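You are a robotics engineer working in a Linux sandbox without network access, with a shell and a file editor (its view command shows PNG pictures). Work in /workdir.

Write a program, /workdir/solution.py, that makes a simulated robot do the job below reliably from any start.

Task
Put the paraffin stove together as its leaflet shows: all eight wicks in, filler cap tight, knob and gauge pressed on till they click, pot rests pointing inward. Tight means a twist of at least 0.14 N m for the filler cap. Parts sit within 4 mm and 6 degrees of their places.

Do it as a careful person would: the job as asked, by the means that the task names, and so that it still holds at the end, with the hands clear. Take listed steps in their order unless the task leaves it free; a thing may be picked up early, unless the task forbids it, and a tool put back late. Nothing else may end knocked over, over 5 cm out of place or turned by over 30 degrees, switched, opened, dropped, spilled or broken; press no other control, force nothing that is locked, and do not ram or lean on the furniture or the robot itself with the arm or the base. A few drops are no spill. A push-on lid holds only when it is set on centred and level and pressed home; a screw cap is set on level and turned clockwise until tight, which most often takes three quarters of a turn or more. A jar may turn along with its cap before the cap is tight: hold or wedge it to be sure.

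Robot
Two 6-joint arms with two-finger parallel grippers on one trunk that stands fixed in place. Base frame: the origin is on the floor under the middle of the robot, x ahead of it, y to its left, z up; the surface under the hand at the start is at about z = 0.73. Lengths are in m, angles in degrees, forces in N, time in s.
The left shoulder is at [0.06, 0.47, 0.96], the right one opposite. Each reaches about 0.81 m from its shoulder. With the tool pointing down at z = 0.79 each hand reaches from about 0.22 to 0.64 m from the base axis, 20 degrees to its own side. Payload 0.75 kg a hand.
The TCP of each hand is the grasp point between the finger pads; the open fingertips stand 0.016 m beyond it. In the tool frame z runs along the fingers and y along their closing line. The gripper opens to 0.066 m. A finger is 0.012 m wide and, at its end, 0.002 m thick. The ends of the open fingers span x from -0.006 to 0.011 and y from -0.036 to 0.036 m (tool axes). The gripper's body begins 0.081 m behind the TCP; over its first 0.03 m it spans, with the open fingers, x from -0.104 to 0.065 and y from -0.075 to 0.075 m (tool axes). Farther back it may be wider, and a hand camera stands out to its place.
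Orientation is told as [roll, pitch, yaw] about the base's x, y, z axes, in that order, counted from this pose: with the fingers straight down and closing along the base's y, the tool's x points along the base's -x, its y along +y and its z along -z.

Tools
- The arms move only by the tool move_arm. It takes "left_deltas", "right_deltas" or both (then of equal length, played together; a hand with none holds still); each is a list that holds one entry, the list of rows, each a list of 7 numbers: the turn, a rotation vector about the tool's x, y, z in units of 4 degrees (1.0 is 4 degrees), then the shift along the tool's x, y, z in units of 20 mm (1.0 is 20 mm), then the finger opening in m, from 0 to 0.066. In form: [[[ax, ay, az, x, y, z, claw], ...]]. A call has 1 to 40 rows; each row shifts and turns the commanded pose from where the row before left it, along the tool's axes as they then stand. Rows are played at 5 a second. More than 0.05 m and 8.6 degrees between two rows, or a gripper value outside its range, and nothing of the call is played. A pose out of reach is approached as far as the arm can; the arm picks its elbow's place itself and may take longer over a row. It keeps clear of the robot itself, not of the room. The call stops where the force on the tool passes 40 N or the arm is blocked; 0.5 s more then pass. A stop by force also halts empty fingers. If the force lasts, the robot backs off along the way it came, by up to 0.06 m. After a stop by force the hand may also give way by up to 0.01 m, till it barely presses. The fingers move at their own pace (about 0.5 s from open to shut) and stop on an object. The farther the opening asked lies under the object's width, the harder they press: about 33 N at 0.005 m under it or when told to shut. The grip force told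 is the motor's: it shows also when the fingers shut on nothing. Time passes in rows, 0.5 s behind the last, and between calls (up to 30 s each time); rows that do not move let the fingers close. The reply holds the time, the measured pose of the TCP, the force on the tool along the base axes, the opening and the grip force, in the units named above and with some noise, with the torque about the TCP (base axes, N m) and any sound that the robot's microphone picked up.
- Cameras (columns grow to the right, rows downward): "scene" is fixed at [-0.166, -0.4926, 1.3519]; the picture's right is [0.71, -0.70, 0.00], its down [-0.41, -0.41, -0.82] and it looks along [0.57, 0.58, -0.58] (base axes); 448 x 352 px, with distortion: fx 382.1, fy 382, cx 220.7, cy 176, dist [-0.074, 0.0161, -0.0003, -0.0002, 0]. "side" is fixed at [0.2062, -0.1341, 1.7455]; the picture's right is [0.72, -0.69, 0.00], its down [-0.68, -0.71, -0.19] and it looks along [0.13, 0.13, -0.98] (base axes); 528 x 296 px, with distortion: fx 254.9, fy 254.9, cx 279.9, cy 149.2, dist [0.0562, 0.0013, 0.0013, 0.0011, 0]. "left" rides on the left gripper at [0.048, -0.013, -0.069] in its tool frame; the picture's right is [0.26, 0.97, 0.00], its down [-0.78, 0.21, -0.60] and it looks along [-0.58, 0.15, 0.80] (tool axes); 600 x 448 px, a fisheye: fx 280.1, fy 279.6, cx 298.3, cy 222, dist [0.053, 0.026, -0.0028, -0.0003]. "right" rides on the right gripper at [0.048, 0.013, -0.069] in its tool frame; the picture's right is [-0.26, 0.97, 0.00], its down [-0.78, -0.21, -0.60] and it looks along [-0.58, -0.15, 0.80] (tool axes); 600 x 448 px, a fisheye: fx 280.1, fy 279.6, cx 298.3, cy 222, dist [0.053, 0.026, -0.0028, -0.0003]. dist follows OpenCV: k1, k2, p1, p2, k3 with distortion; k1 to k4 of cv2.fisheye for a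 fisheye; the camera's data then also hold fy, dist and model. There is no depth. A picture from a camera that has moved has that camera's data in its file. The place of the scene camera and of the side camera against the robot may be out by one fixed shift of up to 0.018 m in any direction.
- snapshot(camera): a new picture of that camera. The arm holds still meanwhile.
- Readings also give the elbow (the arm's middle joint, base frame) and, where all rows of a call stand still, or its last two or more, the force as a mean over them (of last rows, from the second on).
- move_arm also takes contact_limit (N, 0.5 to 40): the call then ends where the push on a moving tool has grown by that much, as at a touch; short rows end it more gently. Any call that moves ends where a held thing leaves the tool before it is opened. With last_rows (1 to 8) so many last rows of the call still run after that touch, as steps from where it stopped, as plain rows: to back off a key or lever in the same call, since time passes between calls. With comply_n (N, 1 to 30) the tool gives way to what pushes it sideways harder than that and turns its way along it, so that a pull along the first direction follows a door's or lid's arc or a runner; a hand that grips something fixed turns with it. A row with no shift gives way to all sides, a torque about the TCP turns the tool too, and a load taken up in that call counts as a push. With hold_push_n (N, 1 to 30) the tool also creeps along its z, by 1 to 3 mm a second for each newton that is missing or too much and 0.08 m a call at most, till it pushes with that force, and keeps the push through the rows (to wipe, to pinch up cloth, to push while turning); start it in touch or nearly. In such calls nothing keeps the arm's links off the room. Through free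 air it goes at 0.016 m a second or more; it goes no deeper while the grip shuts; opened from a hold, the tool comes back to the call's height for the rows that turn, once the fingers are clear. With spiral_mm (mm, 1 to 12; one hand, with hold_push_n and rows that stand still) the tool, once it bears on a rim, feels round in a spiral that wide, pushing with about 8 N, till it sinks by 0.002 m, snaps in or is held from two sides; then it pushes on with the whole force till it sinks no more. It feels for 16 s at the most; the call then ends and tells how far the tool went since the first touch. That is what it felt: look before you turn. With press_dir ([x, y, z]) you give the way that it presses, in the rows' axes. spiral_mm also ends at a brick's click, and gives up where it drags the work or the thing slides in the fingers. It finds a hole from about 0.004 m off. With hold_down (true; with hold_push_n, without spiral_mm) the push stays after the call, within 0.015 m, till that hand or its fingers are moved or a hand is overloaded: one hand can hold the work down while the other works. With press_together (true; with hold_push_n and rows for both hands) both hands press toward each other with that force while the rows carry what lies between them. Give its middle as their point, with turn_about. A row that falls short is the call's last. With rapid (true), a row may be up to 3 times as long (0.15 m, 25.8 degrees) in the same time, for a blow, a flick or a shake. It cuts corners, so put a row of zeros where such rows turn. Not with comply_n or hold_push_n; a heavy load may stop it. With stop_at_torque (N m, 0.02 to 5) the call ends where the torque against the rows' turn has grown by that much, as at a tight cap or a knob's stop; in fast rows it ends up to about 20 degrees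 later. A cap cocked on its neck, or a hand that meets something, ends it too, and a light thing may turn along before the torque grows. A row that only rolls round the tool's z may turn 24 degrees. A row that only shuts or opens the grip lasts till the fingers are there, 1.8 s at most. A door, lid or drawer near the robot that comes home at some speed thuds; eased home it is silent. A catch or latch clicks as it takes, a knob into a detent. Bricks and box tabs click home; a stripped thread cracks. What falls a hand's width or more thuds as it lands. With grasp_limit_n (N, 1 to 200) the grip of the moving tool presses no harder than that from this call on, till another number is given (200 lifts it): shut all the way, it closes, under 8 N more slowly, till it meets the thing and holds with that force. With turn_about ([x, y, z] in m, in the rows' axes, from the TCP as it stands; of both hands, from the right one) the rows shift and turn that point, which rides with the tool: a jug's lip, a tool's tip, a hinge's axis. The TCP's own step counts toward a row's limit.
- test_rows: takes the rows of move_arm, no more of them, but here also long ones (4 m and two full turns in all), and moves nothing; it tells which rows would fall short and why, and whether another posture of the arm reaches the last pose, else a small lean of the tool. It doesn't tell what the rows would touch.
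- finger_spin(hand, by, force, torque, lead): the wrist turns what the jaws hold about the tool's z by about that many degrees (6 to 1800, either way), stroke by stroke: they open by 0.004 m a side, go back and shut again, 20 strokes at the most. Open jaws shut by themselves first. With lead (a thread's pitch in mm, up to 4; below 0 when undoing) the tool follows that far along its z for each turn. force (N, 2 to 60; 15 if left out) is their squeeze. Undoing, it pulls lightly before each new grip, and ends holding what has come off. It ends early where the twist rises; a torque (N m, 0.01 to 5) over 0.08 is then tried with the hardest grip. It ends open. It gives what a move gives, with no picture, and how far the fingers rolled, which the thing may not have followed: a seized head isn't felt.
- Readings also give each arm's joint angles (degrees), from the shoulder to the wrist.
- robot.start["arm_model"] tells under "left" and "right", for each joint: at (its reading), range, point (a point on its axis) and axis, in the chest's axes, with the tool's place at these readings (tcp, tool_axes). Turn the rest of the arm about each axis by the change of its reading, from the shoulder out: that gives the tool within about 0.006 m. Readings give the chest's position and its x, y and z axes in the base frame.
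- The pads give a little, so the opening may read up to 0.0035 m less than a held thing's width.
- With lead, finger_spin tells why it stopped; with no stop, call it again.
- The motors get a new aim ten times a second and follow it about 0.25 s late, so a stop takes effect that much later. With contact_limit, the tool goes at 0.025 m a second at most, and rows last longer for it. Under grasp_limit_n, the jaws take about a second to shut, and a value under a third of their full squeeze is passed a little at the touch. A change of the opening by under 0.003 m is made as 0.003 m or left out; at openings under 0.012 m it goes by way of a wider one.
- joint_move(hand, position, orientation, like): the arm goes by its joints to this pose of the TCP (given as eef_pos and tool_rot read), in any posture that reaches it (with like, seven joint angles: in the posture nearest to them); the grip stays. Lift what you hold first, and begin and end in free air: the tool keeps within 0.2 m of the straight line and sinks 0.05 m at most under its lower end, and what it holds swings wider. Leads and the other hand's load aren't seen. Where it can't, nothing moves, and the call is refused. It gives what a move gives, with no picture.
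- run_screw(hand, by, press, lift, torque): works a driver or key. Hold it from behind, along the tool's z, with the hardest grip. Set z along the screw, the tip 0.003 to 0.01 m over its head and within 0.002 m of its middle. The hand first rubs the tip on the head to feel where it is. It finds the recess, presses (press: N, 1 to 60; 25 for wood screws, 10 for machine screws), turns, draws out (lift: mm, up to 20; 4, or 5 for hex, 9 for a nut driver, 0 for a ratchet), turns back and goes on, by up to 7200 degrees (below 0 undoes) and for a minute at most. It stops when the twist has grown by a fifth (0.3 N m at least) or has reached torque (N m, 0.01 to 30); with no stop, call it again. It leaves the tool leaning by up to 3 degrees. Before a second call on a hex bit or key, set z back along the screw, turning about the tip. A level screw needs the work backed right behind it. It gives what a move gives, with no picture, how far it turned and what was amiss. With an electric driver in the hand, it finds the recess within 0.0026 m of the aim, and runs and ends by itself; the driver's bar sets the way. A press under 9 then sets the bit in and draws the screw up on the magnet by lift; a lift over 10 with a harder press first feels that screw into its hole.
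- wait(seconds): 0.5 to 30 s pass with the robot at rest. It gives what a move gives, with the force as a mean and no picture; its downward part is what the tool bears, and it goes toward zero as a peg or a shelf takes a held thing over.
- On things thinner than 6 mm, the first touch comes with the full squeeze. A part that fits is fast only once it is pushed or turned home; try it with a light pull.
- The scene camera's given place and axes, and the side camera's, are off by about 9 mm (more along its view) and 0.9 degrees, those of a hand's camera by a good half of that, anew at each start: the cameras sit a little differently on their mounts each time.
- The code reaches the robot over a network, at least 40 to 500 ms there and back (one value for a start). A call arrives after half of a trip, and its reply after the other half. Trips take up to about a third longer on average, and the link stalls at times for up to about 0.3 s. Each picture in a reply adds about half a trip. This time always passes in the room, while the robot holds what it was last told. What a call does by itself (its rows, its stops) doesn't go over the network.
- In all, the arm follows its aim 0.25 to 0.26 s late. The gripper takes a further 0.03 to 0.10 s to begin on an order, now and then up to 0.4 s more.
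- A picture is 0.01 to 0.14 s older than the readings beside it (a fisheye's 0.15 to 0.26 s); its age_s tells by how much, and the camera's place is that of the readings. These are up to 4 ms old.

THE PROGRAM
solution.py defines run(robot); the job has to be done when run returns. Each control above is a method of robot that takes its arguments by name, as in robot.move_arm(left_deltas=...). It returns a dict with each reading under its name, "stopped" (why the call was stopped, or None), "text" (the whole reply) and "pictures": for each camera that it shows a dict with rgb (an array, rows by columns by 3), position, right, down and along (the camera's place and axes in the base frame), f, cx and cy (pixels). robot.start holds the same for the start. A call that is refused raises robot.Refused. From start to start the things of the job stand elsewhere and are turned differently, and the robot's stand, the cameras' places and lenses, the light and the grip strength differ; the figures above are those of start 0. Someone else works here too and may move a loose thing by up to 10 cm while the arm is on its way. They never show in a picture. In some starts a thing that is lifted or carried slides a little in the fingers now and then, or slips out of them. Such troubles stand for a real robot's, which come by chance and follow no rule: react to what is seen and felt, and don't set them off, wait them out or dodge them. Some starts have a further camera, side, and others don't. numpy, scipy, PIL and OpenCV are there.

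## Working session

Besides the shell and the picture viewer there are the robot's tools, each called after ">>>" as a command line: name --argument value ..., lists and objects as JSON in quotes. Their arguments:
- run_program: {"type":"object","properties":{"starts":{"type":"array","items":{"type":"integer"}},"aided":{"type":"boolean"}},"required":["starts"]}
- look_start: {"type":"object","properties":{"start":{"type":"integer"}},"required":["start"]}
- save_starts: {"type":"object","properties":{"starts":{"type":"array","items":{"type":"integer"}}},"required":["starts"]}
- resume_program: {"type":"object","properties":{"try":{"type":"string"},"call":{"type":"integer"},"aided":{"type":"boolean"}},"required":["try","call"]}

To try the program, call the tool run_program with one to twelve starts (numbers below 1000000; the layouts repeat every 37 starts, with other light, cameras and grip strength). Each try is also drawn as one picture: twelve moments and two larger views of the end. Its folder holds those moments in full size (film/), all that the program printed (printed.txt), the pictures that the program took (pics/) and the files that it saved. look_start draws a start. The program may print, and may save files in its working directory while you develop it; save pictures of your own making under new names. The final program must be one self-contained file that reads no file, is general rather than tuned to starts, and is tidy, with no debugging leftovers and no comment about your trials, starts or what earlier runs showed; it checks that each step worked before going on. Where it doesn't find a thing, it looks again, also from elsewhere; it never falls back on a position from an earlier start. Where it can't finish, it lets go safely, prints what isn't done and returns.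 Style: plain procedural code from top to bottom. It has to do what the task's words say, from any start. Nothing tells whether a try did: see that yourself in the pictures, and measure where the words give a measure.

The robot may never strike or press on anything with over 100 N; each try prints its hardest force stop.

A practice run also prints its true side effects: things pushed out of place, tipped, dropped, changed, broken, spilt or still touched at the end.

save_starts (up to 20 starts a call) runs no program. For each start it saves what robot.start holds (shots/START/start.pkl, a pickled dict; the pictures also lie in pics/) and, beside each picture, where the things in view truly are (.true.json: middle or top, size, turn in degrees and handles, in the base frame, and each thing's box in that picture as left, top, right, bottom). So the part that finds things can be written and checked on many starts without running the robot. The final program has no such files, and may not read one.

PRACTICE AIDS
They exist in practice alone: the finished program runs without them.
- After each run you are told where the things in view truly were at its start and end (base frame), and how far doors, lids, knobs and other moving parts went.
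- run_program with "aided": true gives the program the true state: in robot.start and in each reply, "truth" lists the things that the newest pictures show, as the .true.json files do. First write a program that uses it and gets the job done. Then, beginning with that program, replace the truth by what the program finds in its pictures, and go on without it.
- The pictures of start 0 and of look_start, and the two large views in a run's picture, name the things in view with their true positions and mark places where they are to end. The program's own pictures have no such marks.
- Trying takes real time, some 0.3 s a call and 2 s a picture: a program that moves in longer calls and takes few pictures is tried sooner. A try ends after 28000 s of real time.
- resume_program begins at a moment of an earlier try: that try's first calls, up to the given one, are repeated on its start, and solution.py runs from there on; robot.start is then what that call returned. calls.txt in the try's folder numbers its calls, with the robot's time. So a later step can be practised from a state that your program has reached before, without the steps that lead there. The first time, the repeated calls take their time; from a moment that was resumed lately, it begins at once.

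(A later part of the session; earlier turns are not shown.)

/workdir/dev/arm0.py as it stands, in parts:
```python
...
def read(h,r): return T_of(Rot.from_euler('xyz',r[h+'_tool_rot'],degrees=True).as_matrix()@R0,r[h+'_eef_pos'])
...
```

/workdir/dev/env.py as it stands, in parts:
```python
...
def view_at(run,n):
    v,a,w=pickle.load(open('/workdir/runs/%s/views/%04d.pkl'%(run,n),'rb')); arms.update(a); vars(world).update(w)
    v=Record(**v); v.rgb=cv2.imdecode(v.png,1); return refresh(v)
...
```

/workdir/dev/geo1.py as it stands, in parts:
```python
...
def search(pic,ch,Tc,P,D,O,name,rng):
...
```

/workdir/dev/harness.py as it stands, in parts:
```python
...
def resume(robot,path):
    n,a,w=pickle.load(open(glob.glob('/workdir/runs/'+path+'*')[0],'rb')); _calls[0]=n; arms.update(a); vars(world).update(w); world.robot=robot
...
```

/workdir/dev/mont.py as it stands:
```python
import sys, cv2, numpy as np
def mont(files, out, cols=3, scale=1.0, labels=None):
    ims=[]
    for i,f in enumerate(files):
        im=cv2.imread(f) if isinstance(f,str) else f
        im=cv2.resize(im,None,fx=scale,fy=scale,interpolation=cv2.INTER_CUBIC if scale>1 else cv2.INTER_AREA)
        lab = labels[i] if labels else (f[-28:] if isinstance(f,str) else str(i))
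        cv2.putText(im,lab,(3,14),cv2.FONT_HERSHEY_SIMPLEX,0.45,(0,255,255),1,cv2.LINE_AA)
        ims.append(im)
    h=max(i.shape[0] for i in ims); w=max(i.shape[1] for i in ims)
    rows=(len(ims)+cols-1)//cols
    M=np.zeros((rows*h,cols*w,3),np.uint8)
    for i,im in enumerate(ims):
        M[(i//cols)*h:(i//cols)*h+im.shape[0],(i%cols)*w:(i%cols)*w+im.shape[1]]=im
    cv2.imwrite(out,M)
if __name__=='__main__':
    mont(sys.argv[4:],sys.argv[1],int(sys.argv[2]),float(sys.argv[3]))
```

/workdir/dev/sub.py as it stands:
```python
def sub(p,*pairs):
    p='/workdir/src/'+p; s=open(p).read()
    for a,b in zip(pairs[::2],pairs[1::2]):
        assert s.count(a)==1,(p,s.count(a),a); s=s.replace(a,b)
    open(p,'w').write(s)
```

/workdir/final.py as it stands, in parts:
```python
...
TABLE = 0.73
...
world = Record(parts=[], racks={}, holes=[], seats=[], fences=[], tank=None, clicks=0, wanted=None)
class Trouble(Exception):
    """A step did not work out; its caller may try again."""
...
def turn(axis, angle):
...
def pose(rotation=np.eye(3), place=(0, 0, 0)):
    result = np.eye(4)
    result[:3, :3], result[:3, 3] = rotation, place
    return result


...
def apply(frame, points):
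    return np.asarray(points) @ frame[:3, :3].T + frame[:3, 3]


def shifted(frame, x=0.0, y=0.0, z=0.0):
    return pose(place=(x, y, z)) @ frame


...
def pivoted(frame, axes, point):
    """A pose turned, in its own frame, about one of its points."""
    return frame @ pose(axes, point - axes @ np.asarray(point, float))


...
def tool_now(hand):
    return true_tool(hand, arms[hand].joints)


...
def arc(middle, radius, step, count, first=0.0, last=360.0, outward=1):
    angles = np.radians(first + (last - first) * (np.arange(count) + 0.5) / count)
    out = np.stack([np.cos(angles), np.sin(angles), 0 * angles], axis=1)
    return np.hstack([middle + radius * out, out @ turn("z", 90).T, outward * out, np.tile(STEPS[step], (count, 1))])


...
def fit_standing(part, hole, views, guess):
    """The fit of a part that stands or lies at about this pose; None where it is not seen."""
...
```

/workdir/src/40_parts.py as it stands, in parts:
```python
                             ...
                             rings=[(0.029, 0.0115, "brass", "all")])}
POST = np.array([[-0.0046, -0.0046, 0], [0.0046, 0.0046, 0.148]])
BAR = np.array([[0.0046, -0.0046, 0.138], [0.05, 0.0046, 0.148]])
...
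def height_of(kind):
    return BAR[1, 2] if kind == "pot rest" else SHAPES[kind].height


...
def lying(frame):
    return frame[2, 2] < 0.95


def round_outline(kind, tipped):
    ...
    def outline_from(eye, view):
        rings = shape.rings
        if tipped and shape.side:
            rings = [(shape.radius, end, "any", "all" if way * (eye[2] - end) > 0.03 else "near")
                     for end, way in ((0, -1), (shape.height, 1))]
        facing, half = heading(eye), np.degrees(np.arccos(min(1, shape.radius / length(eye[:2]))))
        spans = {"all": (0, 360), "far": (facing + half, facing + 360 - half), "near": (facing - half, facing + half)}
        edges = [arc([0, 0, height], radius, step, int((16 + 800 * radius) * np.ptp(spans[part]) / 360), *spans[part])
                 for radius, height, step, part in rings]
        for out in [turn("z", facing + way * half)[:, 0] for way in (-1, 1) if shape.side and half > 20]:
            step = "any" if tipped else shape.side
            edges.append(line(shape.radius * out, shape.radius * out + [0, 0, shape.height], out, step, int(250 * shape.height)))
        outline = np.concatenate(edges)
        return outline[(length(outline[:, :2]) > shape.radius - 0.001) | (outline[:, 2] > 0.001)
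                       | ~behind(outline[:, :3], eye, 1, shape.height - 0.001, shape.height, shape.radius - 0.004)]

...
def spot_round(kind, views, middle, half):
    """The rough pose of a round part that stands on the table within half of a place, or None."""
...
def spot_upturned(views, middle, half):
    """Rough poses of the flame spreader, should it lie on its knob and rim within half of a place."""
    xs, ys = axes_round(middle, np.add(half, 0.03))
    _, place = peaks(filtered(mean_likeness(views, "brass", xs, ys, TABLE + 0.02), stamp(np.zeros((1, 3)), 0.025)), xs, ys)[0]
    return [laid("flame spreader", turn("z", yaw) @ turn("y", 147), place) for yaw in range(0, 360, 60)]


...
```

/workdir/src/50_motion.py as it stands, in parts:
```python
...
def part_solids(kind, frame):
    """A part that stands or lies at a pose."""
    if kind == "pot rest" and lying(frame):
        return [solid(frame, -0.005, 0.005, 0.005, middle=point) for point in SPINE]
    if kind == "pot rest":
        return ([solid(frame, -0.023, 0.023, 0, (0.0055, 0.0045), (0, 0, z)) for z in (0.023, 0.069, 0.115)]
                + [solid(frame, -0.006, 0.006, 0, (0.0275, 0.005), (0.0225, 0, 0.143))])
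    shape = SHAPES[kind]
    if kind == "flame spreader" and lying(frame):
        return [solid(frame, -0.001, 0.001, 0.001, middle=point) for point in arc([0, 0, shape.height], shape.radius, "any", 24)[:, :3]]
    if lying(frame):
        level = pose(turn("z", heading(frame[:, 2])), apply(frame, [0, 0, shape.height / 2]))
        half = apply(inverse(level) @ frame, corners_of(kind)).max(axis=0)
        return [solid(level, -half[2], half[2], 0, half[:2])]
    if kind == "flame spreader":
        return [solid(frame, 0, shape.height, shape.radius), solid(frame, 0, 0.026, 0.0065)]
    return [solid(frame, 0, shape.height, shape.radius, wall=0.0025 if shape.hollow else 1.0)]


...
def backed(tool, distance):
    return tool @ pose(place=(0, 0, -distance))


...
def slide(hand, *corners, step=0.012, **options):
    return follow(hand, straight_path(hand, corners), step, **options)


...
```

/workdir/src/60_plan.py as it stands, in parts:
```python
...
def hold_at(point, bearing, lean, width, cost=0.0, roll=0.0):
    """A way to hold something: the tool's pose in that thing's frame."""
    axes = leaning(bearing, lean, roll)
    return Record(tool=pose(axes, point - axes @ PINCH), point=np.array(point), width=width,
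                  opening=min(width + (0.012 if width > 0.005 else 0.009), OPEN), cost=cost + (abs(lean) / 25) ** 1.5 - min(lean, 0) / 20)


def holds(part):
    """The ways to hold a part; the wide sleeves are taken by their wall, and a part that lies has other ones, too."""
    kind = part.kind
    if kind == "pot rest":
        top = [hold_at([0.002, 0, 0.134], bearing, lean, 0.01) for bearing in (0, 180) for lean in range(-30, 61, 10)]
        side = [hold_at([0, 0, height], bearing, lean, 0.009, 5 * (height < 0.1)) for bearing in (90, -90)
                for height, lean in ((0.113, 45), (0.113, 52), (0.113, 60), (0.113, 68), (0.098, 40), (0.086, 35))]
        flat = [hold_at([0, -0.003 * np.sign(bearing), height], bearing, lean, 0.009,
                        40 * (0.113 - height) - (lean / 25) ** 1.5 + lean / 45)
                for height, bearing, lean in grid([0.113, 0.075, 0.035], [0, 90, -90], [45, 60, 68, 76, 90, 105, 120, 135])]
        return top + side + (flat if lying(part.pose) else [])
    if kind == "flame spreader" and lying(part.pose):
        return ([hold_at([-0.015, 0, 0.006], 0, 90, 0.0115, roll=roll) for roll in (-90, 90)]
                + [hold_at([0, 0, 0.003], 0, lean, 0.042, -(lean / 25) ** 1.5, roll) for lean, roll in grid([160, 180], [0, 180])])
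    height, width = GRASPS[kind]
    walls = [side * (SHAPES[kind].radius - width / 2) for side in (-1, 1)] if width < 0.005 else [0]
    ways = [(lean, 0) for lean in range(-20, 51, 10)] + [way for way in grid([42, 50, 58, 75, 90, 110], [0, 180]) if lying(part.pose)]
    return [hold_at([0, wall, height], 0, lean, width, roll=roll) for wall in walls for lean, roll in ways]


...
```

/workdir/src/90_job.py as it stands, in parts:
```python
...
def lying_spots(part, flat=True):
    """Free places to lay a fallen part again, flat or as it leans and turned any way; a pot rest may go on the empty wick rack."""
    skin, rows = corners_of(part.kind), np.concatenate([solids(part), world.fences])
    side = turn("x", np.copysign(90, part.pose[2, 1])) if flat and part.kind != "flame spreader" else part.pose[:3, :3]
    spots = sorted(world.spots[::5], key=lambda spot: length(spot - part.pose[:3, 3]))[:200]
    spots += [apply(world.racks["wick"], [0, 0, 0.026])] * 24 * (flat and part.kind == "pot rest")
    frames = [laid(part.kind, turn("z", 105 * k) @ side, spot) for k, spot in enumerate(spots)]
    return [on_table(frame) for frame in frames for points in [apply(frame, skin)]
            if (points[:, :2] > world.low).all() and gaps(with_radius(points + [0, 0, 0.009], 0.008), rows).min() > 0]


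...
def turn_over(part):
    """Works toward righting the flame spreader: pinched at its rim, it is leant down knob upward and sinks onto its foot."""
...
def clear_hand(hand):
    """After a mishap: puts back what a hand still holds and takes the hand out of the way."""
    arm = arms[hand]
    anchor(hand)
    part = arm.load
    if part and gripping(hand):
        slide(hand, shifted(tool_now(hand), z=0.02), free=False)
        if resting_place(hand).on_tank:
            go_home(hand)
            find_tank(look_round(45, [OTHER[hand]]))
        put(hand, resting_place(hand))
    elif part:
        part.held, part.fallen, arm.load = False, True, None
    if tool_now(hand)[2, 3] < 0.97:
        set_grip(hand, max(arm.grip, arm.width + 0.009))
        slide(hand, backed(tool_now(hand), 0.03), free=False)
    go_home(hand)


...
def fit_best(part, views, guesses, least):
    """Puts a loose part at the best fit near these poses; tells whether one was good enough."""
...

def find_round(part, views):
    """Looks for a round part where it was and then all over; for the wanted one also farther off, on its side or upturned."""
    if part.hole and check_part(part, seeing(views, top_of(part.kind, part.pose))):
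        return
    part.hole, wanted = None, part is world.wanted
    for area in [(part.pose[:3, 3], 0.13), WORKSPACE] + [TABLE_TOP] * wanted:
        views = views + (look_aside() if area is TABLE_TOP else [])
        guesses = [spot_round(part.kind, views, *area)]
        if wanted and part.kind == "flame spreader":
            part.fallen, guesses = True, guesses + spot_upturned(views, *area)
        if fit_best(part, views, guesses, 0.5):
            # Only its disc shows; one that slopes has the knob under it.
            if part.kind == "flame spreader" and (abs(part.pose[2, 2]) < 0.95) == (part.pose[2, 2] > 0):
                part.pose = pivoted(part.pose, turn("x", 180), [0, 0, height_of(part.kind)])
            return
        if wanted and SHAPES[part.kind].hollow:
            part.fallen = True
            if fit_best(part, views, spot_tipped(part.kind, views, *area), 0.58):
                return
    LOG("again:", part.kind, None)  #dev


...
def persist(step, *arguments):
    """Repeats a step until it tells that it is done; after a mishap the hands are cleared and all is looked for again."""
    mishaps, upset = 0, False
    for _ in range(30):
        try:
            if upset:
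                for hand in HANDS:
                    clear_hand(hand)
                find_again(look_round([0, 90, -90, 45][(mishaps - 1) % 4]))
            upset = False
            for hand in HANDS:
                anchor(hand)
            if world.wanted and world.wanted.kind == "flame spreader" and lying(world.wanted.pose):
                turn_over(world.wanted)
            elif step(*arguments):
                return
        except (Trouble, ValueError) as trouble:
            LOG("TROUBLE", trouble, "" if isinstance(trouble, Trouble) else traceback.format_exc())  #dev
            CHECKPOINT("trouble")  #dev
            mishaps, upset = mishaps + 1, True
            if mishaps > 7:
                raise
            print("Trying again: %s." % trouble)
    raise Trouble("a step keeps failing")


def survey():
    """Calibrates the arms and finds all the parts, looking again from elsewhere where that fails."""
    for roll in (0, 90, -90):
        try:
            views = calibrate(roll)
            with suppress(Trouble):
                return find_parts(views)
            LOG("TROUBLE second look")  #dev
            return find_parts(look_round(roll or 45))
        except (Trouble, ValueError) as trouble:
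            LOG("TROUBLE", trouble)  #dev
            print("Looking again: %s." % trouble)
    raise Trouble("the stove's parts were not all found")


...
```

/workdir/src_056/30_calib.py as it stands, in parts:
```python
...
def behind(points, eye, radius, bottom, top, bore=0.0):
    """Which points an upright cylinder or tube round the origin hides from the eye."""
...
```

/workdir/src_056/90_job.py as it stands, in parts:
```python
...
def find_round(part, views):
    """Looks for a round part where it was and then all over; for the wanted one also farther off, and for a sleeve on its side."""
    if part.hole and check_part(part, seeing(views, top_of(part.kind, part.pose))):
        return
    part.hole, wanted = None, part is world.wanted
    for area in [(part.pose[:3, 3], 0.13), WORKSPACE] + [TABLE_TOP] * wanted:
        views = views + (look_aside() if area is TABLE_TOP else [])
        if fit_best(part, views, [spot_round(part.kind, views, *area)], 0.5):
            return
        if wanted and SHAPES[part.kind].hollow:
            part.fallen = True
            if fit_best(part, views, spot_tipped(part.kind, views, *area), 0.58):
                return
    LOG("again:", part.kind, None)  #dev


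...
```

View /workdir/runs/062_start1024/film.png

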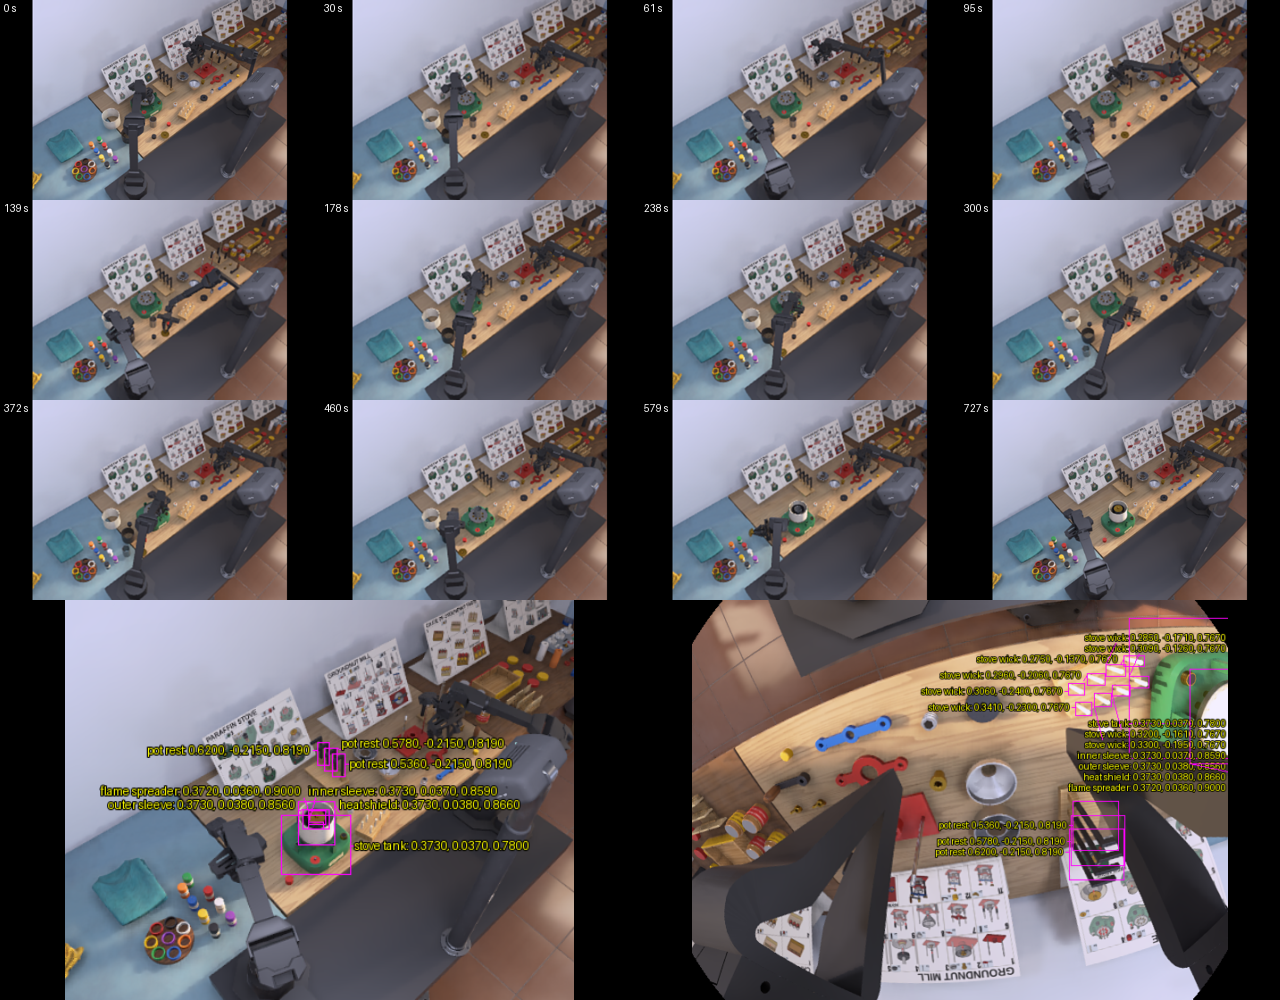

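View /workdir/runs/062_start1021/film.png

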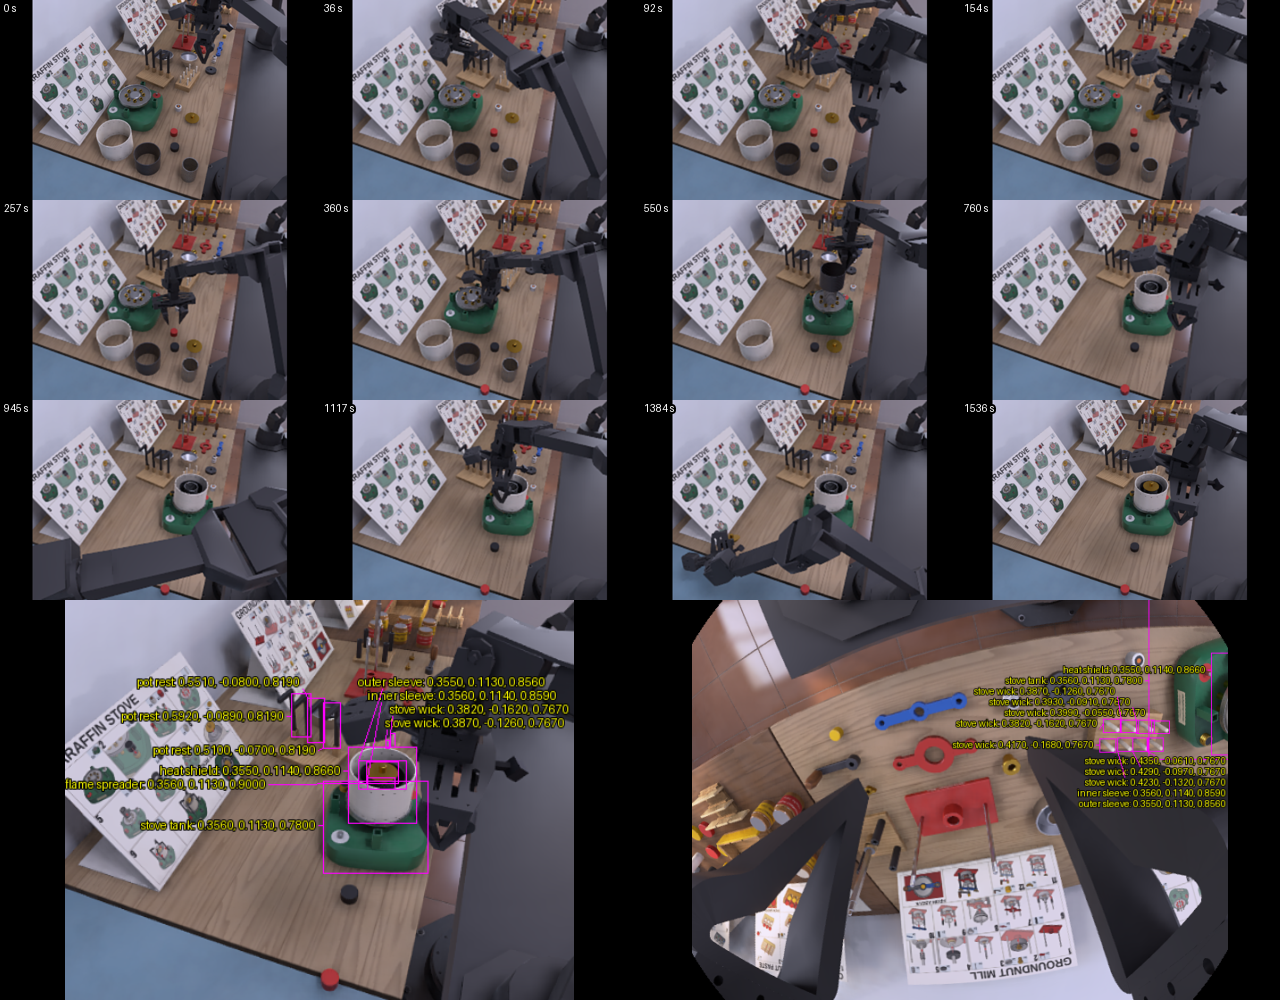

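```bash
cd /workdir; ls runs/062_start1024/film; python3 - <<'E'
import cv2,glob,sys
sys.path.insert(0,'dev')
from mont import mont
fs=sorted(glob.glob('runs/062_start1024/film/*'))
ims=[cv2.imread(f) for f in fs]; print([i.shape for i in ims])
h,w=ims[0].shape[:2]
sel=[i for i in ims if i.shape==ims[0].shape][:12]
mont([i[int(h*.55):,int(w*.08):int(w*.6)] for i in sel],'v/m.jpg',4,1.4,[f[-18:] for f in fs][:12])
E
grep -E "hop|DUMP|pull " runs/062_start1024/log.txt | cut -c1-170; sed -n '286,296p' runs/062_start1024/calls.txt
```

```text
00_0s.png
01_30s.png
02_61s.png
03_95s.png
04_139s.png
05_178s.png
06_238s.png
07_300s.png
08_372s.png
09_460s.png
10_579s.png
11_727s.png
[(400, 640, 3), (400, 640, 3), (400, 640, 3), (400, 640, 3), (400, 640, 3), (400, 640, 3), (400, 640, 3), (400, 640, 3), (400, 640, 3), (400, 640, 3), (400, 640, 3), (400, 640, 3)]
  68 DUMP [0.257 0.23  0.851] [ 0.206 -0.832 -0.514]
 106 hop inner sleeve left cost 4.0 [0.    0.    0.058] lean 0 from [0.376 0.074] to [0.317 0.35 ] goal [0.317 0.35 ]
 123 hop cap left cost 4.1 [0.    0.    0.009] lean 0 from [0.295 0.134] to [0.487 0.2  ] goal [0.487 0.2  ]
 141 hop knob left cost 4.0 [0.    0.    0.011] lean 0 from [ 0.304 -0.012] to [0.317 0.2  ] goal [0.317 0.2  ]
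 159 pull left [0.539 0.002] [-0.059  0.008] [-0.    -0.084  0.067] lean 16
 171 pull left [0.486 0.022] [-0.065  0.002] [-0.    -0.084  0.067] lean 0
 183 pull left [0.424 0.033] [-0.059 -0.008] [-0.    -0.084  0.067] lean 0
 197 hop inner sleeve left cost 4.0 [0.    0.    0.058] lean 0 from [0.315 0.351] to [0.368 0.034] goal [0.368 0.034]
 228 hop outer sleeve left cost 4.3 [ 0.    -0.043  0.061] lean 0 from [0.402 0.271] to [0.368 0.035] goal [0.368 0.035]
 251 hop heat shield left cost 4.0 [ 0.    -0.059  0.076] lean 0 from [0.584 0.282] to [0.368 0.035] goal [0.368 0.035]
 290 DUMP [0.457 0.37  0.848] [-0.443 -0.733 -0.516]
 328 hop flame spreader left cost 4.2 [0.    0.    0.019] lean 0 from [0.472 0.408] to [0.368 0.035] goal [0.368 0.035]
286 564.2 s move_arm
287 566.4 s move_arm
288 579.3 s move_arm
289 580.1 s move_arm
290 581.7 s move_arm
291 582.5 s joint_move
292 583.7 s move_arm
293 585.7 s move_arm
294 591.5 s move_arm
295 592.4 s joint_move
296 595.8 s move_arm
```

View /workdir/v/m.jpg

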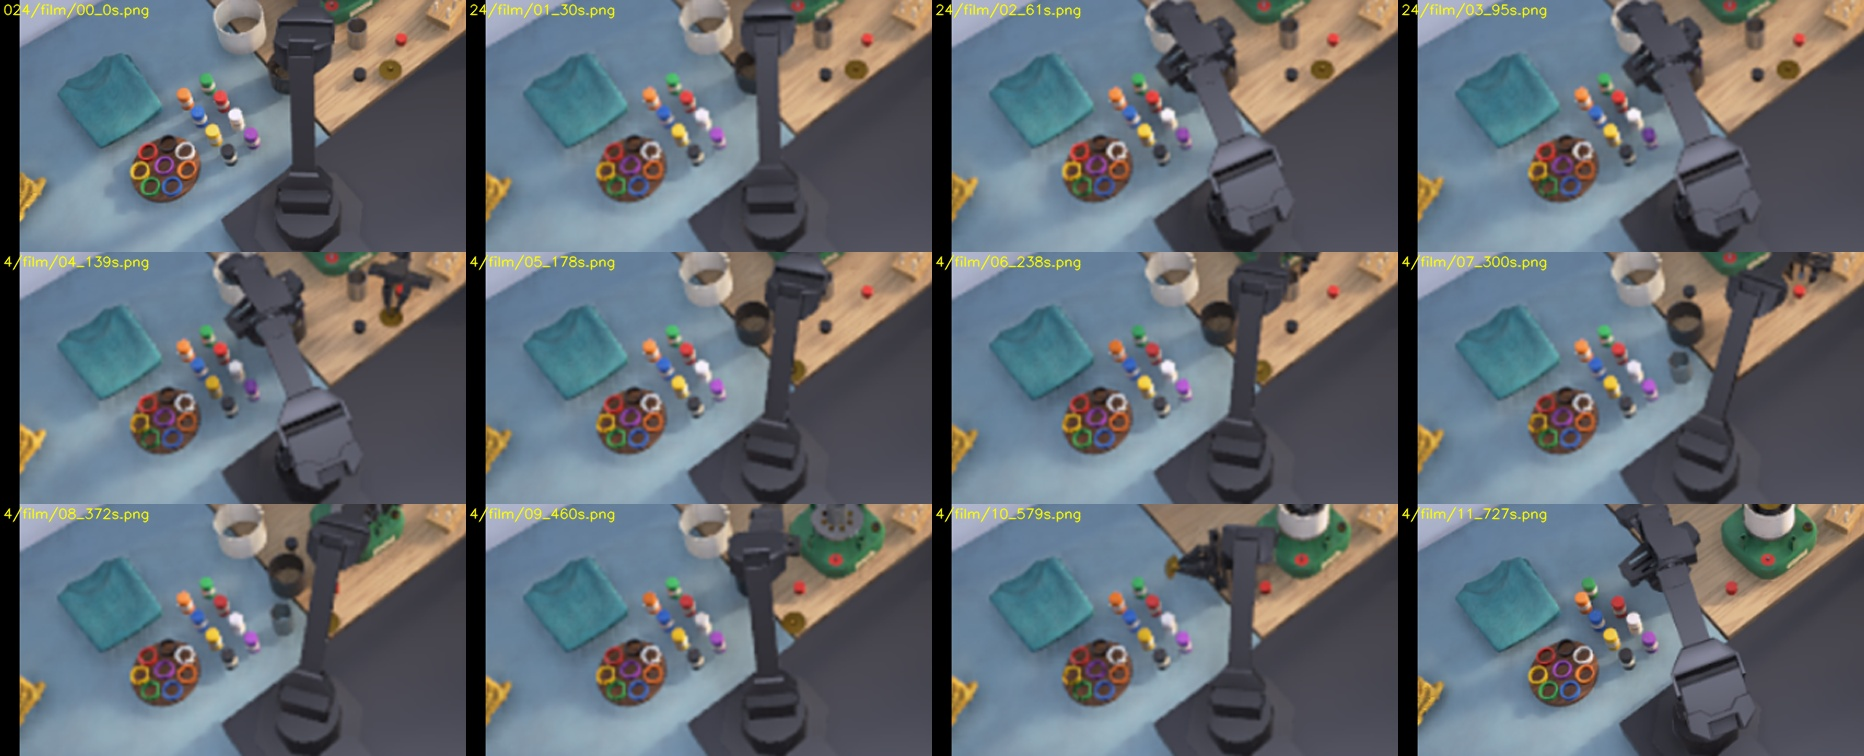

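```bash
cd /workdir; awk '$1>=370 && $1<=380 || $1>=436 && $1<=446 || $1>=745 && $1<=753' runs/062_start1022/log.txt | grep -v settle | cut -c1-200; echo; awk '$1>=370 && $1<=380' runs/062_start1019/log.txt | grep -v settle | cut -c1-200;  awk '$1>=420 && $1<=425' runs/062_start1021/log.txt | grep -v settle | cut -c1-200; echo; grep -h "part flame spreader" runs/06[12]_*/log.txt | grep "tilt 1[0-9][0-9]" | awk '{print $5,$(NF-5),$(NF-4),$(NF-3),$(NF-2),$NF}' | sort | uniq | shuf -n 25 --random-source=final.py
```

```text
 373    part flame spreader 0.65/76 [-1.5  2.8  0.  -1.2 -0.7 -2.2] truth-est [-1.6 -2.9 -3.9] tilt 147
 375    part flame spreader 0.58/90 [ 1.3 -0.8  0.   0.8  0.2  0.6] truth-est [-1.8 -3.1 -3.1] tilt 147
 378    at grasp [-0.164 -0.134 -0.03   0.275 -0.206  0.79 ]
 379    width 0.0000
 379 TROUBLE the fingers missed the flame spreader 
 380    anchor left [ 0.054  0.051  0.025 -0.039 -0.066  0.041]
 438    part flame spreader 0.74/86 [-3.1  0.2 -0.   0.6 -1.7 -0.6] truth-est [-1.4 -3.5 -2.7] tilt 147
 440    part flame spreader 0.75/117 [ 2.  -2.6 -0.   0.9  0.3  1.1] truth-est [-1.2 -3.4 -1.6] tilt 147
 443    at grasp [ 0.1 -0.4 -0.5 -0.9 -3.2 -1. ]
 444    width 0.0428
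 445    !!  STOP stopped in row 6 (left hand): the held thing left the tool; the commanded pose is now the measured one
 446    anchor left [-0.001  0.031 -0.009 -0.08  -0.053  0.13 ]
 446 TROUBLE the left arm was stopped: stopped in row 6 (left hand): the held thing left the tool; the commanded pose is now the measured one 
 747    part flame spreader 0.74/87 [-2.7 -1.4 -0.  -1.  -1.  -2.3] truth-est [-1.4 -3.  -3.4] tilt 147
 749    part flame spreader 0.67/104 [ 1.5 -2.  -0.   2.2  0.1  2.6] truth-est [-1.6 -3.1 -0.3] tilt 147
 751    at grasp [ 0.047  0.045 -0.095  0.155  0.489  0.115]
 752    width 0.0428
 753    lifted, width 0.0428
 753    route 2 legs 5 tried cost 0.32

 371    part flame spreader 0.66/77 [-1.3  2.2  0.  -0.1 -0.4  0.6] truth-est [ 2.  -1.4 -0. ] tilt 147
 373    part flame spreader 0.60/93 [-1.7 -1.2  0.  -0.4  1.5 -0.8] truth-est [ 3.1 -2.3 -1.7] tilt 147
 376    at grasp [ 0.09  -0.062 -0.076  0.969 -0.493  0.733]
 377    width 0.0108
 378    lifted, width 0.0112
 378    route 2 legs 37 tried cost 0.39
 379    !! heard: thud STOP stopped in row 16 (left hand): the held thing left the tool; the commanded pose is now the measured one
 380    anchor left [ 0.011  0.35   0.067 -0.044 -0.034 -0.195]
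 380 TROUBLE the left arm was stopped: stopped in row 16 (left hand): the held thing left the tool; the commanded pose is now the measured one 
 424    part flame spreader 0.90/105 [-6.9 -1.5 -0.   0.2 -0.6  1. ] truth-est [ 2.8 -1.1 -2.3] tilt 147
 424    route 2 legs 3 tried cost 0.28
 425    !!  STOP stopped in row 28 (left hand): the force on the tool passed its limit at 40 N (the readings are from after the stop); the commanded pose is now the measured one

0.51/91 truth-est [-3.2 2.8 13.9] 147
0.19/37 [ 94.9 963.1 -9.1] 147
0.63/114 [ 2.3 -2. -3.4] 147
0.26/51 truth-est [106.9 951.5 5.8] 147
0.15/25 truth-est [252.1 182.3 0.9] 147
0.65/126 truth-est [-1.7 -1.2 -0.9] 180
0.29/56 [ 4. -5.8 13.2] 147
0.65/126 [ 3.2 -0.9 -2.9] 147
0.00/0 truth-est [116.5 246.3 -0.3] 147
0.28/11 [ 3.6 -2.1 0.4] 147
1.00/117 truth-est [-1.5 -2.1 -6.2] 180
0.62/111 [ 2.5 -2.1 -3.5] 147
0.72/138 truth-est [-7.1 -4.1 0.2] 147
0.72/132 truth-est [-1.9 -2.7 -0.7] 147
0.41/77 truth-est [-2.6 -1.8 18.2] 147
0.70/128 truth-est [-6.7 -4.3 -2.4] 147
0.57/112 [ 2. -1.8 -3.2] 147
0.65/126 truth-est [-1.6 -1.1 -0.9] 180
0.80/149 truth-est [-2. -2. -1.8] 147
0.18/30 truth-est [254.2 177.3 0.7] 147
0.41/69 [ 8.2 2.2 -11.5] 147
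0.22/43 [ 98.9 947. -4.7] 147
0.70/137 truth-est [-2. -2.3 -1.7] 147
0.72/131 truth-est [-1.9 -2.7 -0.8] 147
0.42/81 truth-est [-7.3 -5.4 18.6] 147
```

```bash
cd /workdir/dev; sed -n 17,32p ../src/30_calib.py; cat > t50.py <<'E'
exec(open('/workdir/dev/env.py').read())
import re,os
cases=[]
for run in ['061_start200']+['062_start%d'%s for s in (1019,1021,1022,1025)]:
    L=open('/workdir/runs/%s/log.txt'%run).read().splitlines()
    have={int(f[:4]) for f in os.listdir('/workdir/runs/%s/views'%run)}
    for i,l in enumerate(L):
        if re.search(r'hop flame.*lean (90|160|180) ',l):
            n=int(l.split()[0]); ns=sorted(k for k in have if n<k<=n+10)[:4]
            cases.append((run,ns))
_ro=round_outline
def variant(name):
    def ro(kind,tipped):
        if kind!='flame spreader' or name=='old': return _ro(kind,tipped)
        def f(eye,view):
            o=arc([0,0,0.0103],0.029,'brass',39)
            if name!='A': o=o[~behind(o[:,:3],eye,0.023,-0.001,0.009)]
            if name=='C' and eye[2]<0: o=np.r_[o,arc([0,0,0.001],0.0205,'any',30)]
            return o
        return f
    return ro
for name in ('old','A','B','C'):
    round_outline=variant(name); out=[]
    for run,ns in cases:
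        V=[view_at(run,n) for n in ns]; part=world.wanted
        T=[t for v in V for t in (v.truth or []) if t['name']=='flame spreader']
        if not T: continue
        part.held=False
        fit=fit_standing(part,None,V,part.pose)
        if not fit: out.append([np.nan]*5); continue
        out.append([np.degrees(np.arccos(fit.pose[2,2]))-T[0]['tilt'],*(T[0]['centre']-apply(fit.pose,[0,0,.013]))*1000,fit.share])
    out=np.array(out); print(name,np.nanmean(out,0),np.nanstd(out,0),len(out),np.isnan(out[:,0]).sum()); print('   tilt',out[:,0].round(0),'\n   z',out[:,3].round(1))
E
python3 t50.py
```

```text
def behind(points, eye, radius, bottom, top, bore=0.0):
    """Which points an upright cylinder or tube round the origin hides from the eye."""
    rays = eye - points
    first, last = (np.clip((level - points[:, 2]) / np.maximum(rays[:, 2], 1e-6), 0, 1) for level in (bottom, top))
    nearest = np.clip(-(points * rays)[:, :2].sum(axis=1) / (length(rays[:, :2]) ** 2 + 1e-12), first, last)
    radii = [length((points + share[:, None] * rays)[:, :2]) for share in (nearest, first, last)]
    return (last > first) & (radii[0] < radius) & (np.maximum(*radii[1:]) >= bore)


def tank_outline(eye, view):
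    """The edges of the tank that show from a place in its frame."""
    facing = heading(eye)
    hidden = np.degrees(np.arccos(min(1, 0.066 / length(eye[:2])))) + 6
    edges = [arc([0, 0, 0.0981], 0.0643, "any", 60, facing + hidden, facing + 360 - hidden),
             arc([0, 0, 0.0993], 0.0193, "light", 12, facing + 110, facing + 250), arc(at_height(NECK, 0.0696), 0.0093, "dark", 20),
             arc(at_height(KNOB_SPINDLE, 0.0556), 0.017, "red", 24), arc(at_height(GAUGE_SPINDLE, 0.0556), 0.017, "light", 24)]
old [ 1.2  -0.02 -2.04 -1.48  0.72] [1.97 3.72 1.46 1.03 0.1 ] 16 0
   tilt [-0.  0.  1.  0.  1. -1.  3.  2.  1.  7.  2.  1. -1.  2.  0. -1.] 
   z [-0.2 -0.1 -1.7 -0.5 -1.6 -1.7 -1.7 -2.3 -2.4 -3.8 -3.1 -1.6 -0.3 -1.  -0.2 -1.6]
A [ 0.92  0.13 -1.94 -0.6   0.73] [1.86 3.57 1.23 0.96 0.1 ] 16 0
   tilt [-0.  1.  1.  0.  1. -1.  1.  2.  1.  7.  2.  1. -0. -1.  0. -1.] 
   z [ 0.8  0.2 -0.8  0.5 -0.6 -0.7 -1.3 -1.2 -1.4 -2.6 -2.  -0.5  0.8 -0.9  0.8 -0.6]
B [ 0.92  0.13 -1.94 -0.6   0.73] [1.86 3.57 1.23 0.96 0.1 ] 16 0
   tilt [-0.  1.  1.  0.  1. -1.  1.  2.  1.  7.  2.  1. -0. -1.  0. -1.] 
   z [ 0.8  0.2 -0.8  0.5 -0.6 -0.7 -1.3 -1.2 -1.4 -2.6 -2.  -0.5  0.8 -0.9  0.8 -0.6]
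C [ 1.16 -0.01 -1.97 -0.66  0.67] [1.24 3.6  1.3  0.69 0.06] 16 1
   tilt [ 1.  1.  1.  2.  2. -1.  4.  2.  1. nan  3.  1.  2.  0.  0. -1.] 
   z [ 0.2  0.3 -0.6 -0.2 -0.5 -1.3 -0.7 -1.4 -1.4  nan -1.6 -1.1 -0.7 -1.2  0.9 -0.6]
```

```bash
cd /workdir/dev; sed -i 's/o=o\[~behind(o\[:,:3\],eye,0.023,-0.001,0.009)\]/o=o[~behind(-o[:,:3],-eye,0.023,-0.009,0.001)]/; s/for name in (.old.,.A.,.B.,.C.)/for name in ("B","C")/' t50.py; python3 t50.py
```

```text
B [ 0.51  0.19 -1.9  -0.2   0.79] [0.83 3.68 1.13 0.88 0.08] 16 0
   tilt [ 0. -1.  1.  1.  0. -1.  1.  1.  1.  1.  1.  1. -0.  0.  0.  2.] 
   z [ 0.5  0.5 -0.9  0.4  0.1 -0.5 -1.2 -1.1 -1.4 -2.  -0.4 -0.3  0.8  0.9  0.8  0.6]
C [ 1.04  0.31 -1.91 -0.71  0.69] [1.39 3.68 1.28 0.71 0.06] 16 0
   tilt [ 1. -1.  1.  3.  3. -2.  3.  2.  0.  1.  2.  1.  1.  0.  0. -1.] 
   z [ 0.1  0.4 -0.8 -0.5 -0.4 -1.1 -0.7 -1.3 -1.4 -2.  -1.3 -0.9 -0.6 -1.1  0.9 -0.6]
```

```bash
cd /workdir/dev; python3 - <<'E'
from sub import sub
sub('40_parts.py',
'''        rings = shape.rings
        if tipped and shape.side:
''','''        rings = shape.rings
        if tipped and kind == "flame spreader":
            rim = arc(DISC, shape.radius, "brass", 39)
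            return rim[~behind(-rim[:, :3], -eye, 0.023, -0.009, 0.001)]
        if tipped:
''',
'''POST = np.array(''','''DISC = np.array([0, 0, 0.0103])  # the flame spreader's, between its foot and its knob
UPTURNED = turn("y", 147)  # how the flame spreader lies on its knob and rim
POST = np.array(''',
'''turn("z", yaw) @ turn("y", 147), place)''','''turn("z", yaw) @ UPTURNED, place)''',
'''"""Rough poses of the flame spreader, should it lie on its knob and rim within half of a place."""''',
'''"""Rough poses of the flame spreader, should it lie upturned within half of a place."""''')
sub('50_motion.py','''arc([0, 0, shape.height], shape.radius, "any", 24)''','''arc(DISC, shape.radius, "any", 24)''')
sub('60_plan.py','''hold_at([0, 0, 0.003], 0, lean, 0.042''','''hold_at([0, 0, 0.0035], 0, lean, 0.042''',
'''"""The ways to hold a part; the wide sleeves are taken by their wall, and a part that lies has other ones, too."""''',
'''"""The ways to hold a part: the wide sleeves by their wall, the upturned flame spreader by its rim or foot."""''')
sub('90_job.py',
'''    side = turn("x", np.copysign(90, part.pose[2, 1])) if flat and part.kind != "flame spreader" else part.pose[:3, :3]
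''','''    side = UPTURNED if part.kind == "flame spreader" else turn("x", np.copysign(90, part.pose[2, 1])) if flat else part.pose[:3, :3]
''',
'''    """Looks for a round part where it was and then all over; for the wanted one also farther off, on its side or upturned."""
''','''    """Looks for a round part where it was and then all over; for the wanted one also farther off, and for a sleeve on its side."""
''',
'''        guesses = [spot_round(part.kind, views, *area)]
        if wanted and part.kind == "flame spreader":
            part.fallen, guesses = True, guesses + spot_upturned(views, *area)
        if fit_best(part, views, guesses, 0.5):
            # Only its disc shows; one that slopes has the knob under it.
            if part.kind == "flame spreader" and (abs(part.pose[2, 2]) < 0.95) == (part.pose[2, 2] > 0):
                part.pose = pivoted(part.pose, turn("x", 180), [0, 0, height_of(part.kind)])
            return
''','''        if part.kind == "flame spreader" and part.fallen:
            if find_spreader(part, views, area):
                return
        elif fit_best(part, views, [spot_round(part.kind, views, *area)], 0.5):
            return
''',
'''def find_round(part, views):
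''','''def find_spreader(part, views, area):
    """Looks for the fallen flame spreader by its disc, which slopes or stands high when the knob is under it."""
    found = fit_best(part, views, [spot_round(part.kind, views, *area)] + spot_upturned(views, *area), 0.5)
    knob_down = abs(part.pose[2, 2]) < 0.95 or apply(part.pose, DISC)[2] > TABLE + 0.013
    if found and knob_down != (part.pose[2, 2] < 0):
        part.pose = pivoted(part.pose, turn("x", 180), DISC)
    return found


def find_round(part, views):
''',
'''            if world.wanted and world.wanted.kind == "flame spreader" and lying(world.wanted.pose):
                turn_over(world.wanted)
''','''            spreader = next(part for part in world.parts if part.kind == "flame spreader")
            if lying(spreader.pose):
                turn_over(spreader)
''',
'''        slide(hand, shifted(tool_now(hand), z=0.02), free=False)
        if resting''','''        with suppress(Trouble):
            slide(hand, shifted(tool_now(hand), z=0.02), free=False)
        if resting''',
'''        slide(hand, backed(tool_now(hand), 0.03), free=False)
''','''        with suppress(Trouble):
            slide(hand, backed(tool_now(hand), 0.03), free=False)
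''')
E
cd ..; python3 dev/build.py; python3 dev/lint.py; diff <(cat src_056/*.py) <(cat src/*.py)
```

```text
2361 lines []
unused def run
unused local tank_outline view
unused local outline_from view
unused local outline_from view
unused attrs []
long lines []
no docstring []
693a694,695
> DISC = np.array([0, 0, 0.0103])  # the flame spreader's, between its foot and its knob
> UPTURNED = turn("y", 147)  # how the flame spreader lies on its knob and rim
733a736,738
>         if tipped and kind == "flame spreader":
>             rim = arc(DISC, shape.radius, "brass", 39)
>             return rim[~behind(-rim[:, :3], -eye, 0.023, -0.009, 0.001)]
772,775c777,787
< def on_side(kind, place, yaw):
<     """The pose of a round part that lies on its side with its middle over a place."""
<     shape = SHAPES[kind]
<     return pose(turn("z", yaw) @ turn("y", 90), place + [0, 0, shape.radius]) @ pose(place=(0, 0, -shape.height / 2))
---
> def laid(kind, axes, place):
>     """The pose of a part that lies, turned to these axes, with its middle over a place."""
>     skin = corners_of(kind) @ axes.T
>     return pose(axes, place - at_height(skin.mean(axis=0), skin[:, 2].min()))
> 
> 
> def spot_upturned(views, middle, half):
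>     """Rough poses of the flame spreader, should it lie upturned within half of a place."""
>     xs, ys = axes_round(middle, np.add(half, 0.03))
>     _, place = peaks(filtered(mean_likeness(views, "brass", xs, ys, TABLE + 0.02), stamp(np.zeros((1, 3)), 0.025)), xs, ys)[0]
>     return [laid("flame spreader", turn("z", yaw) @ UPTURNED, place) for yaw in range(0, 360, 60)]
789c801
<     return [on_side(kind, place, yaws[xs.searchsorted(place[0]), ys.searchsorted(place[1])])
---
>     return [laid(kind, turn("z", yaws[xs.searchsorted(place[0]), ys.searchsorted(place[1])]) @ turn("y", 90), place)
1093a1106,1107
>     if kind == "flame spreader" and lying(frame):
>         return [solid(frame, -0.001, 0.001, 0.001, middle=point) for point in arc(DISC, shape.radius, "any", 24)[:, :3]]
1305c1319
<     """The ways to hold a part; the wide sleeves are taken by their wall, and a part that lies has further ones."""
---
>     """The ways to hold a part: the wide sleeves by their wall, the upturned flame spreader by its rim or foot."""
1314a1329,1331
>     if kind == "flame spreader" and lying(part.pose):
>         return ([hold_at([-0.015, 0, 0.006], 0, 90, 0.0115, roll=roll) for roll in (-90, 90)]
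>                 + [hold_at([0, 0, 0.0035], 0, lean, 0.042, -(lean / 25) ** 1.5, roll) for lean, roll in grid([160, 180], [0, 180])])
2075,2076c2092
<     side = pose(turn("x", np.copysign(90, part.pose[2, 1])) if flat else part.pose[:3, :3]) @ pose(place=-skin.mean(axis=0))
<     side = shifted(side, z=-apply(side, skin)[:, 2].min())
---
>     side = UPTURNED if part.kind == "flame spreader" else turn("x", np.copysign(90, part.pose[2, 1])) if flat else part.pose[:3, :3]
2079c2095
<     frames = [pose(turn("z", 105 * k), spot) @ side for k, spot in enumerate(spots)]
---
>     frames = [laid(part.kind, turn("z", 105 * k) @ side, spot) for k, spot in enumerate(spots)]
2155a2172,2182
> def turn_over(part):
>     """Works toward righting the flame spreader: pinched at its rim, it is leant down knob upward and sinks onto its foot."""
>     spots = lying_spots(part)
>     goals = [on_table(pivoted(spot.pose, turn("x", 180), [0, 0, 0.0075])) for spot in [station_of(part)] + spots]
>     way = min(plan_ways(part, goals + spots)[:len(goals)], key=lambda way: way.cost)
>     if way.cost == np.inf:
>         raise Trouble("no hand gets at the upturned flame spreader")
>     hop(part, way)
>     find_round(part, look_round(0))
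> 
> 
2194c2221,2222
<         slide(hand, shifted(tool_now(hand), z=0.02), free=False)
---
>         with suppress(Trouble):
>             slide(hand, shifted(tool_now(hand), z=0.02), free=False)
2203c2231,2232
<         slide(hand, backed(tool_now(hand), 0.03), free=False)
---
>         with suppress(Trouble):
>             slide(hand, backed(tool_now(hand), 0.03), free=False)
2261a2291,2299
> def find_spreader(part, views, area):
>     """Looks for the fallen flame spreader by its disc, which slopes or stands high when the knob is under it."""
>     found = fit_best(part, views, [spot_round(part.kind, views, *area)] + spot_upturned(views, *area), 0.5)
>     knob_down = abs(part.pose[2, 2]) < 0.95 or apply(part.pose, DISC)[2] > TABLE + 0.013
>     if found and knob_down != (part.pose[2, 2] < 0):
>         part.pose = pivoted(part.pose, turn("x", 180), DISC)
>     return found
> 
> 
2269c2307,2310
<         if fit_best(part, views, [spot_round(part.kind, views, *area)], 0.5):
---
>         if part.kind == "flame spreader" and part.fallen:
>             if find_spreader(part, views, area):
>                 return
>         elif fit_best(part, views, [spot_round(part.kind, views, *area)], 0.5):
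2303c2344,2347
<             if step(*arguments):
---
>             spreader = next(part for part in world.parts if part.kind == "flame spreader")
>             if lying(spreader.pose):
>                 turn_over(spreader)
>             elif step(*arguments):
```

```bash
cd /workdir; for s in 1019 1022 1025 1026; do ls runs/062_start$s/ck | tr '\n' ' '; echo; done; cat > dev/main.py <<'E'
_ck={1019:'0275',1022:'0067',1025:'0067',1026:'0292'}[START]
def set_up_arms(robot): resume(robot,'062_start%d/ck/%s_trouble'%(START,_ck))
_first=[True]
def _step():
    if _first[0]: _first[0]=False; raise Trouble("resumed")
    LOG('DONE',world.wanted.pose[:3,3],world.wanted.pose[:3,2]); return True
def assemble():
    persist(_step)
    if START==1019: persist(fit_one,[world.wanted])
def main(robot): _run(robot)
E
```

```text
0057_surveyed.pkl 0069_trouble.pkl 0179_inner_sleeve.pkl 0204_outer_sleeve.pkl 0230_heat_shield.pkl 0256_dump2.pkl 0275_trouble.pkl 0312_trouble.pkl 0380_trouble.pkl 0505_trouble.pkl 0624_trouble.pkl 0714_flame_spreader.pkl 
0057_surveyed.pkl 0067_trouble.pkl 0197_inner_sleeve.pkl 0222_outer_sleeve.pkl 0246_heat_shield.pkl 0266_dump2.pkl 0280_trouble.pkl 0316_trouble.pkl 0379_trouble.pkl 0446_trouble.pkl 0498_flame_spreader.pkl 0512_trouble.pkl 0560_trouble.pkl 0624_trouble.pkl 0688_trouble.pkl 
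0057_surveyed.pkl 0067_trouble.pkl 0327_inner_sleeve.pkl 0353_outer_sleeve.pkl 0381_heat_shield.pkl 0403_dump2.pkl 0414_trouble.pkl 0450_flame_spreader.pkl 0454_trouble.pkl 0490_trouble.pkl 0542_trouble.pkl 0594_trouble.pkl 0644_trouble.pkl 0680_trouble.pkl 0732_trouble.pkl 0784_trouble.pkl 
0057_surveyed.pkl 0068_trouble.pkl 0196_inner_sleeve.pkl 0228_outer_sleeve.pkl 0254_heat_shield.pkl 0276_dump2.pkl 0292_trouble.pkl 0294_trouble.pkl 0296_trouble.pkl 0298_trouble.pkl 0300_trouble.pkl 0302_trouble.pkl 0304_trouble.pkl 0306_trouble.pkl 
```

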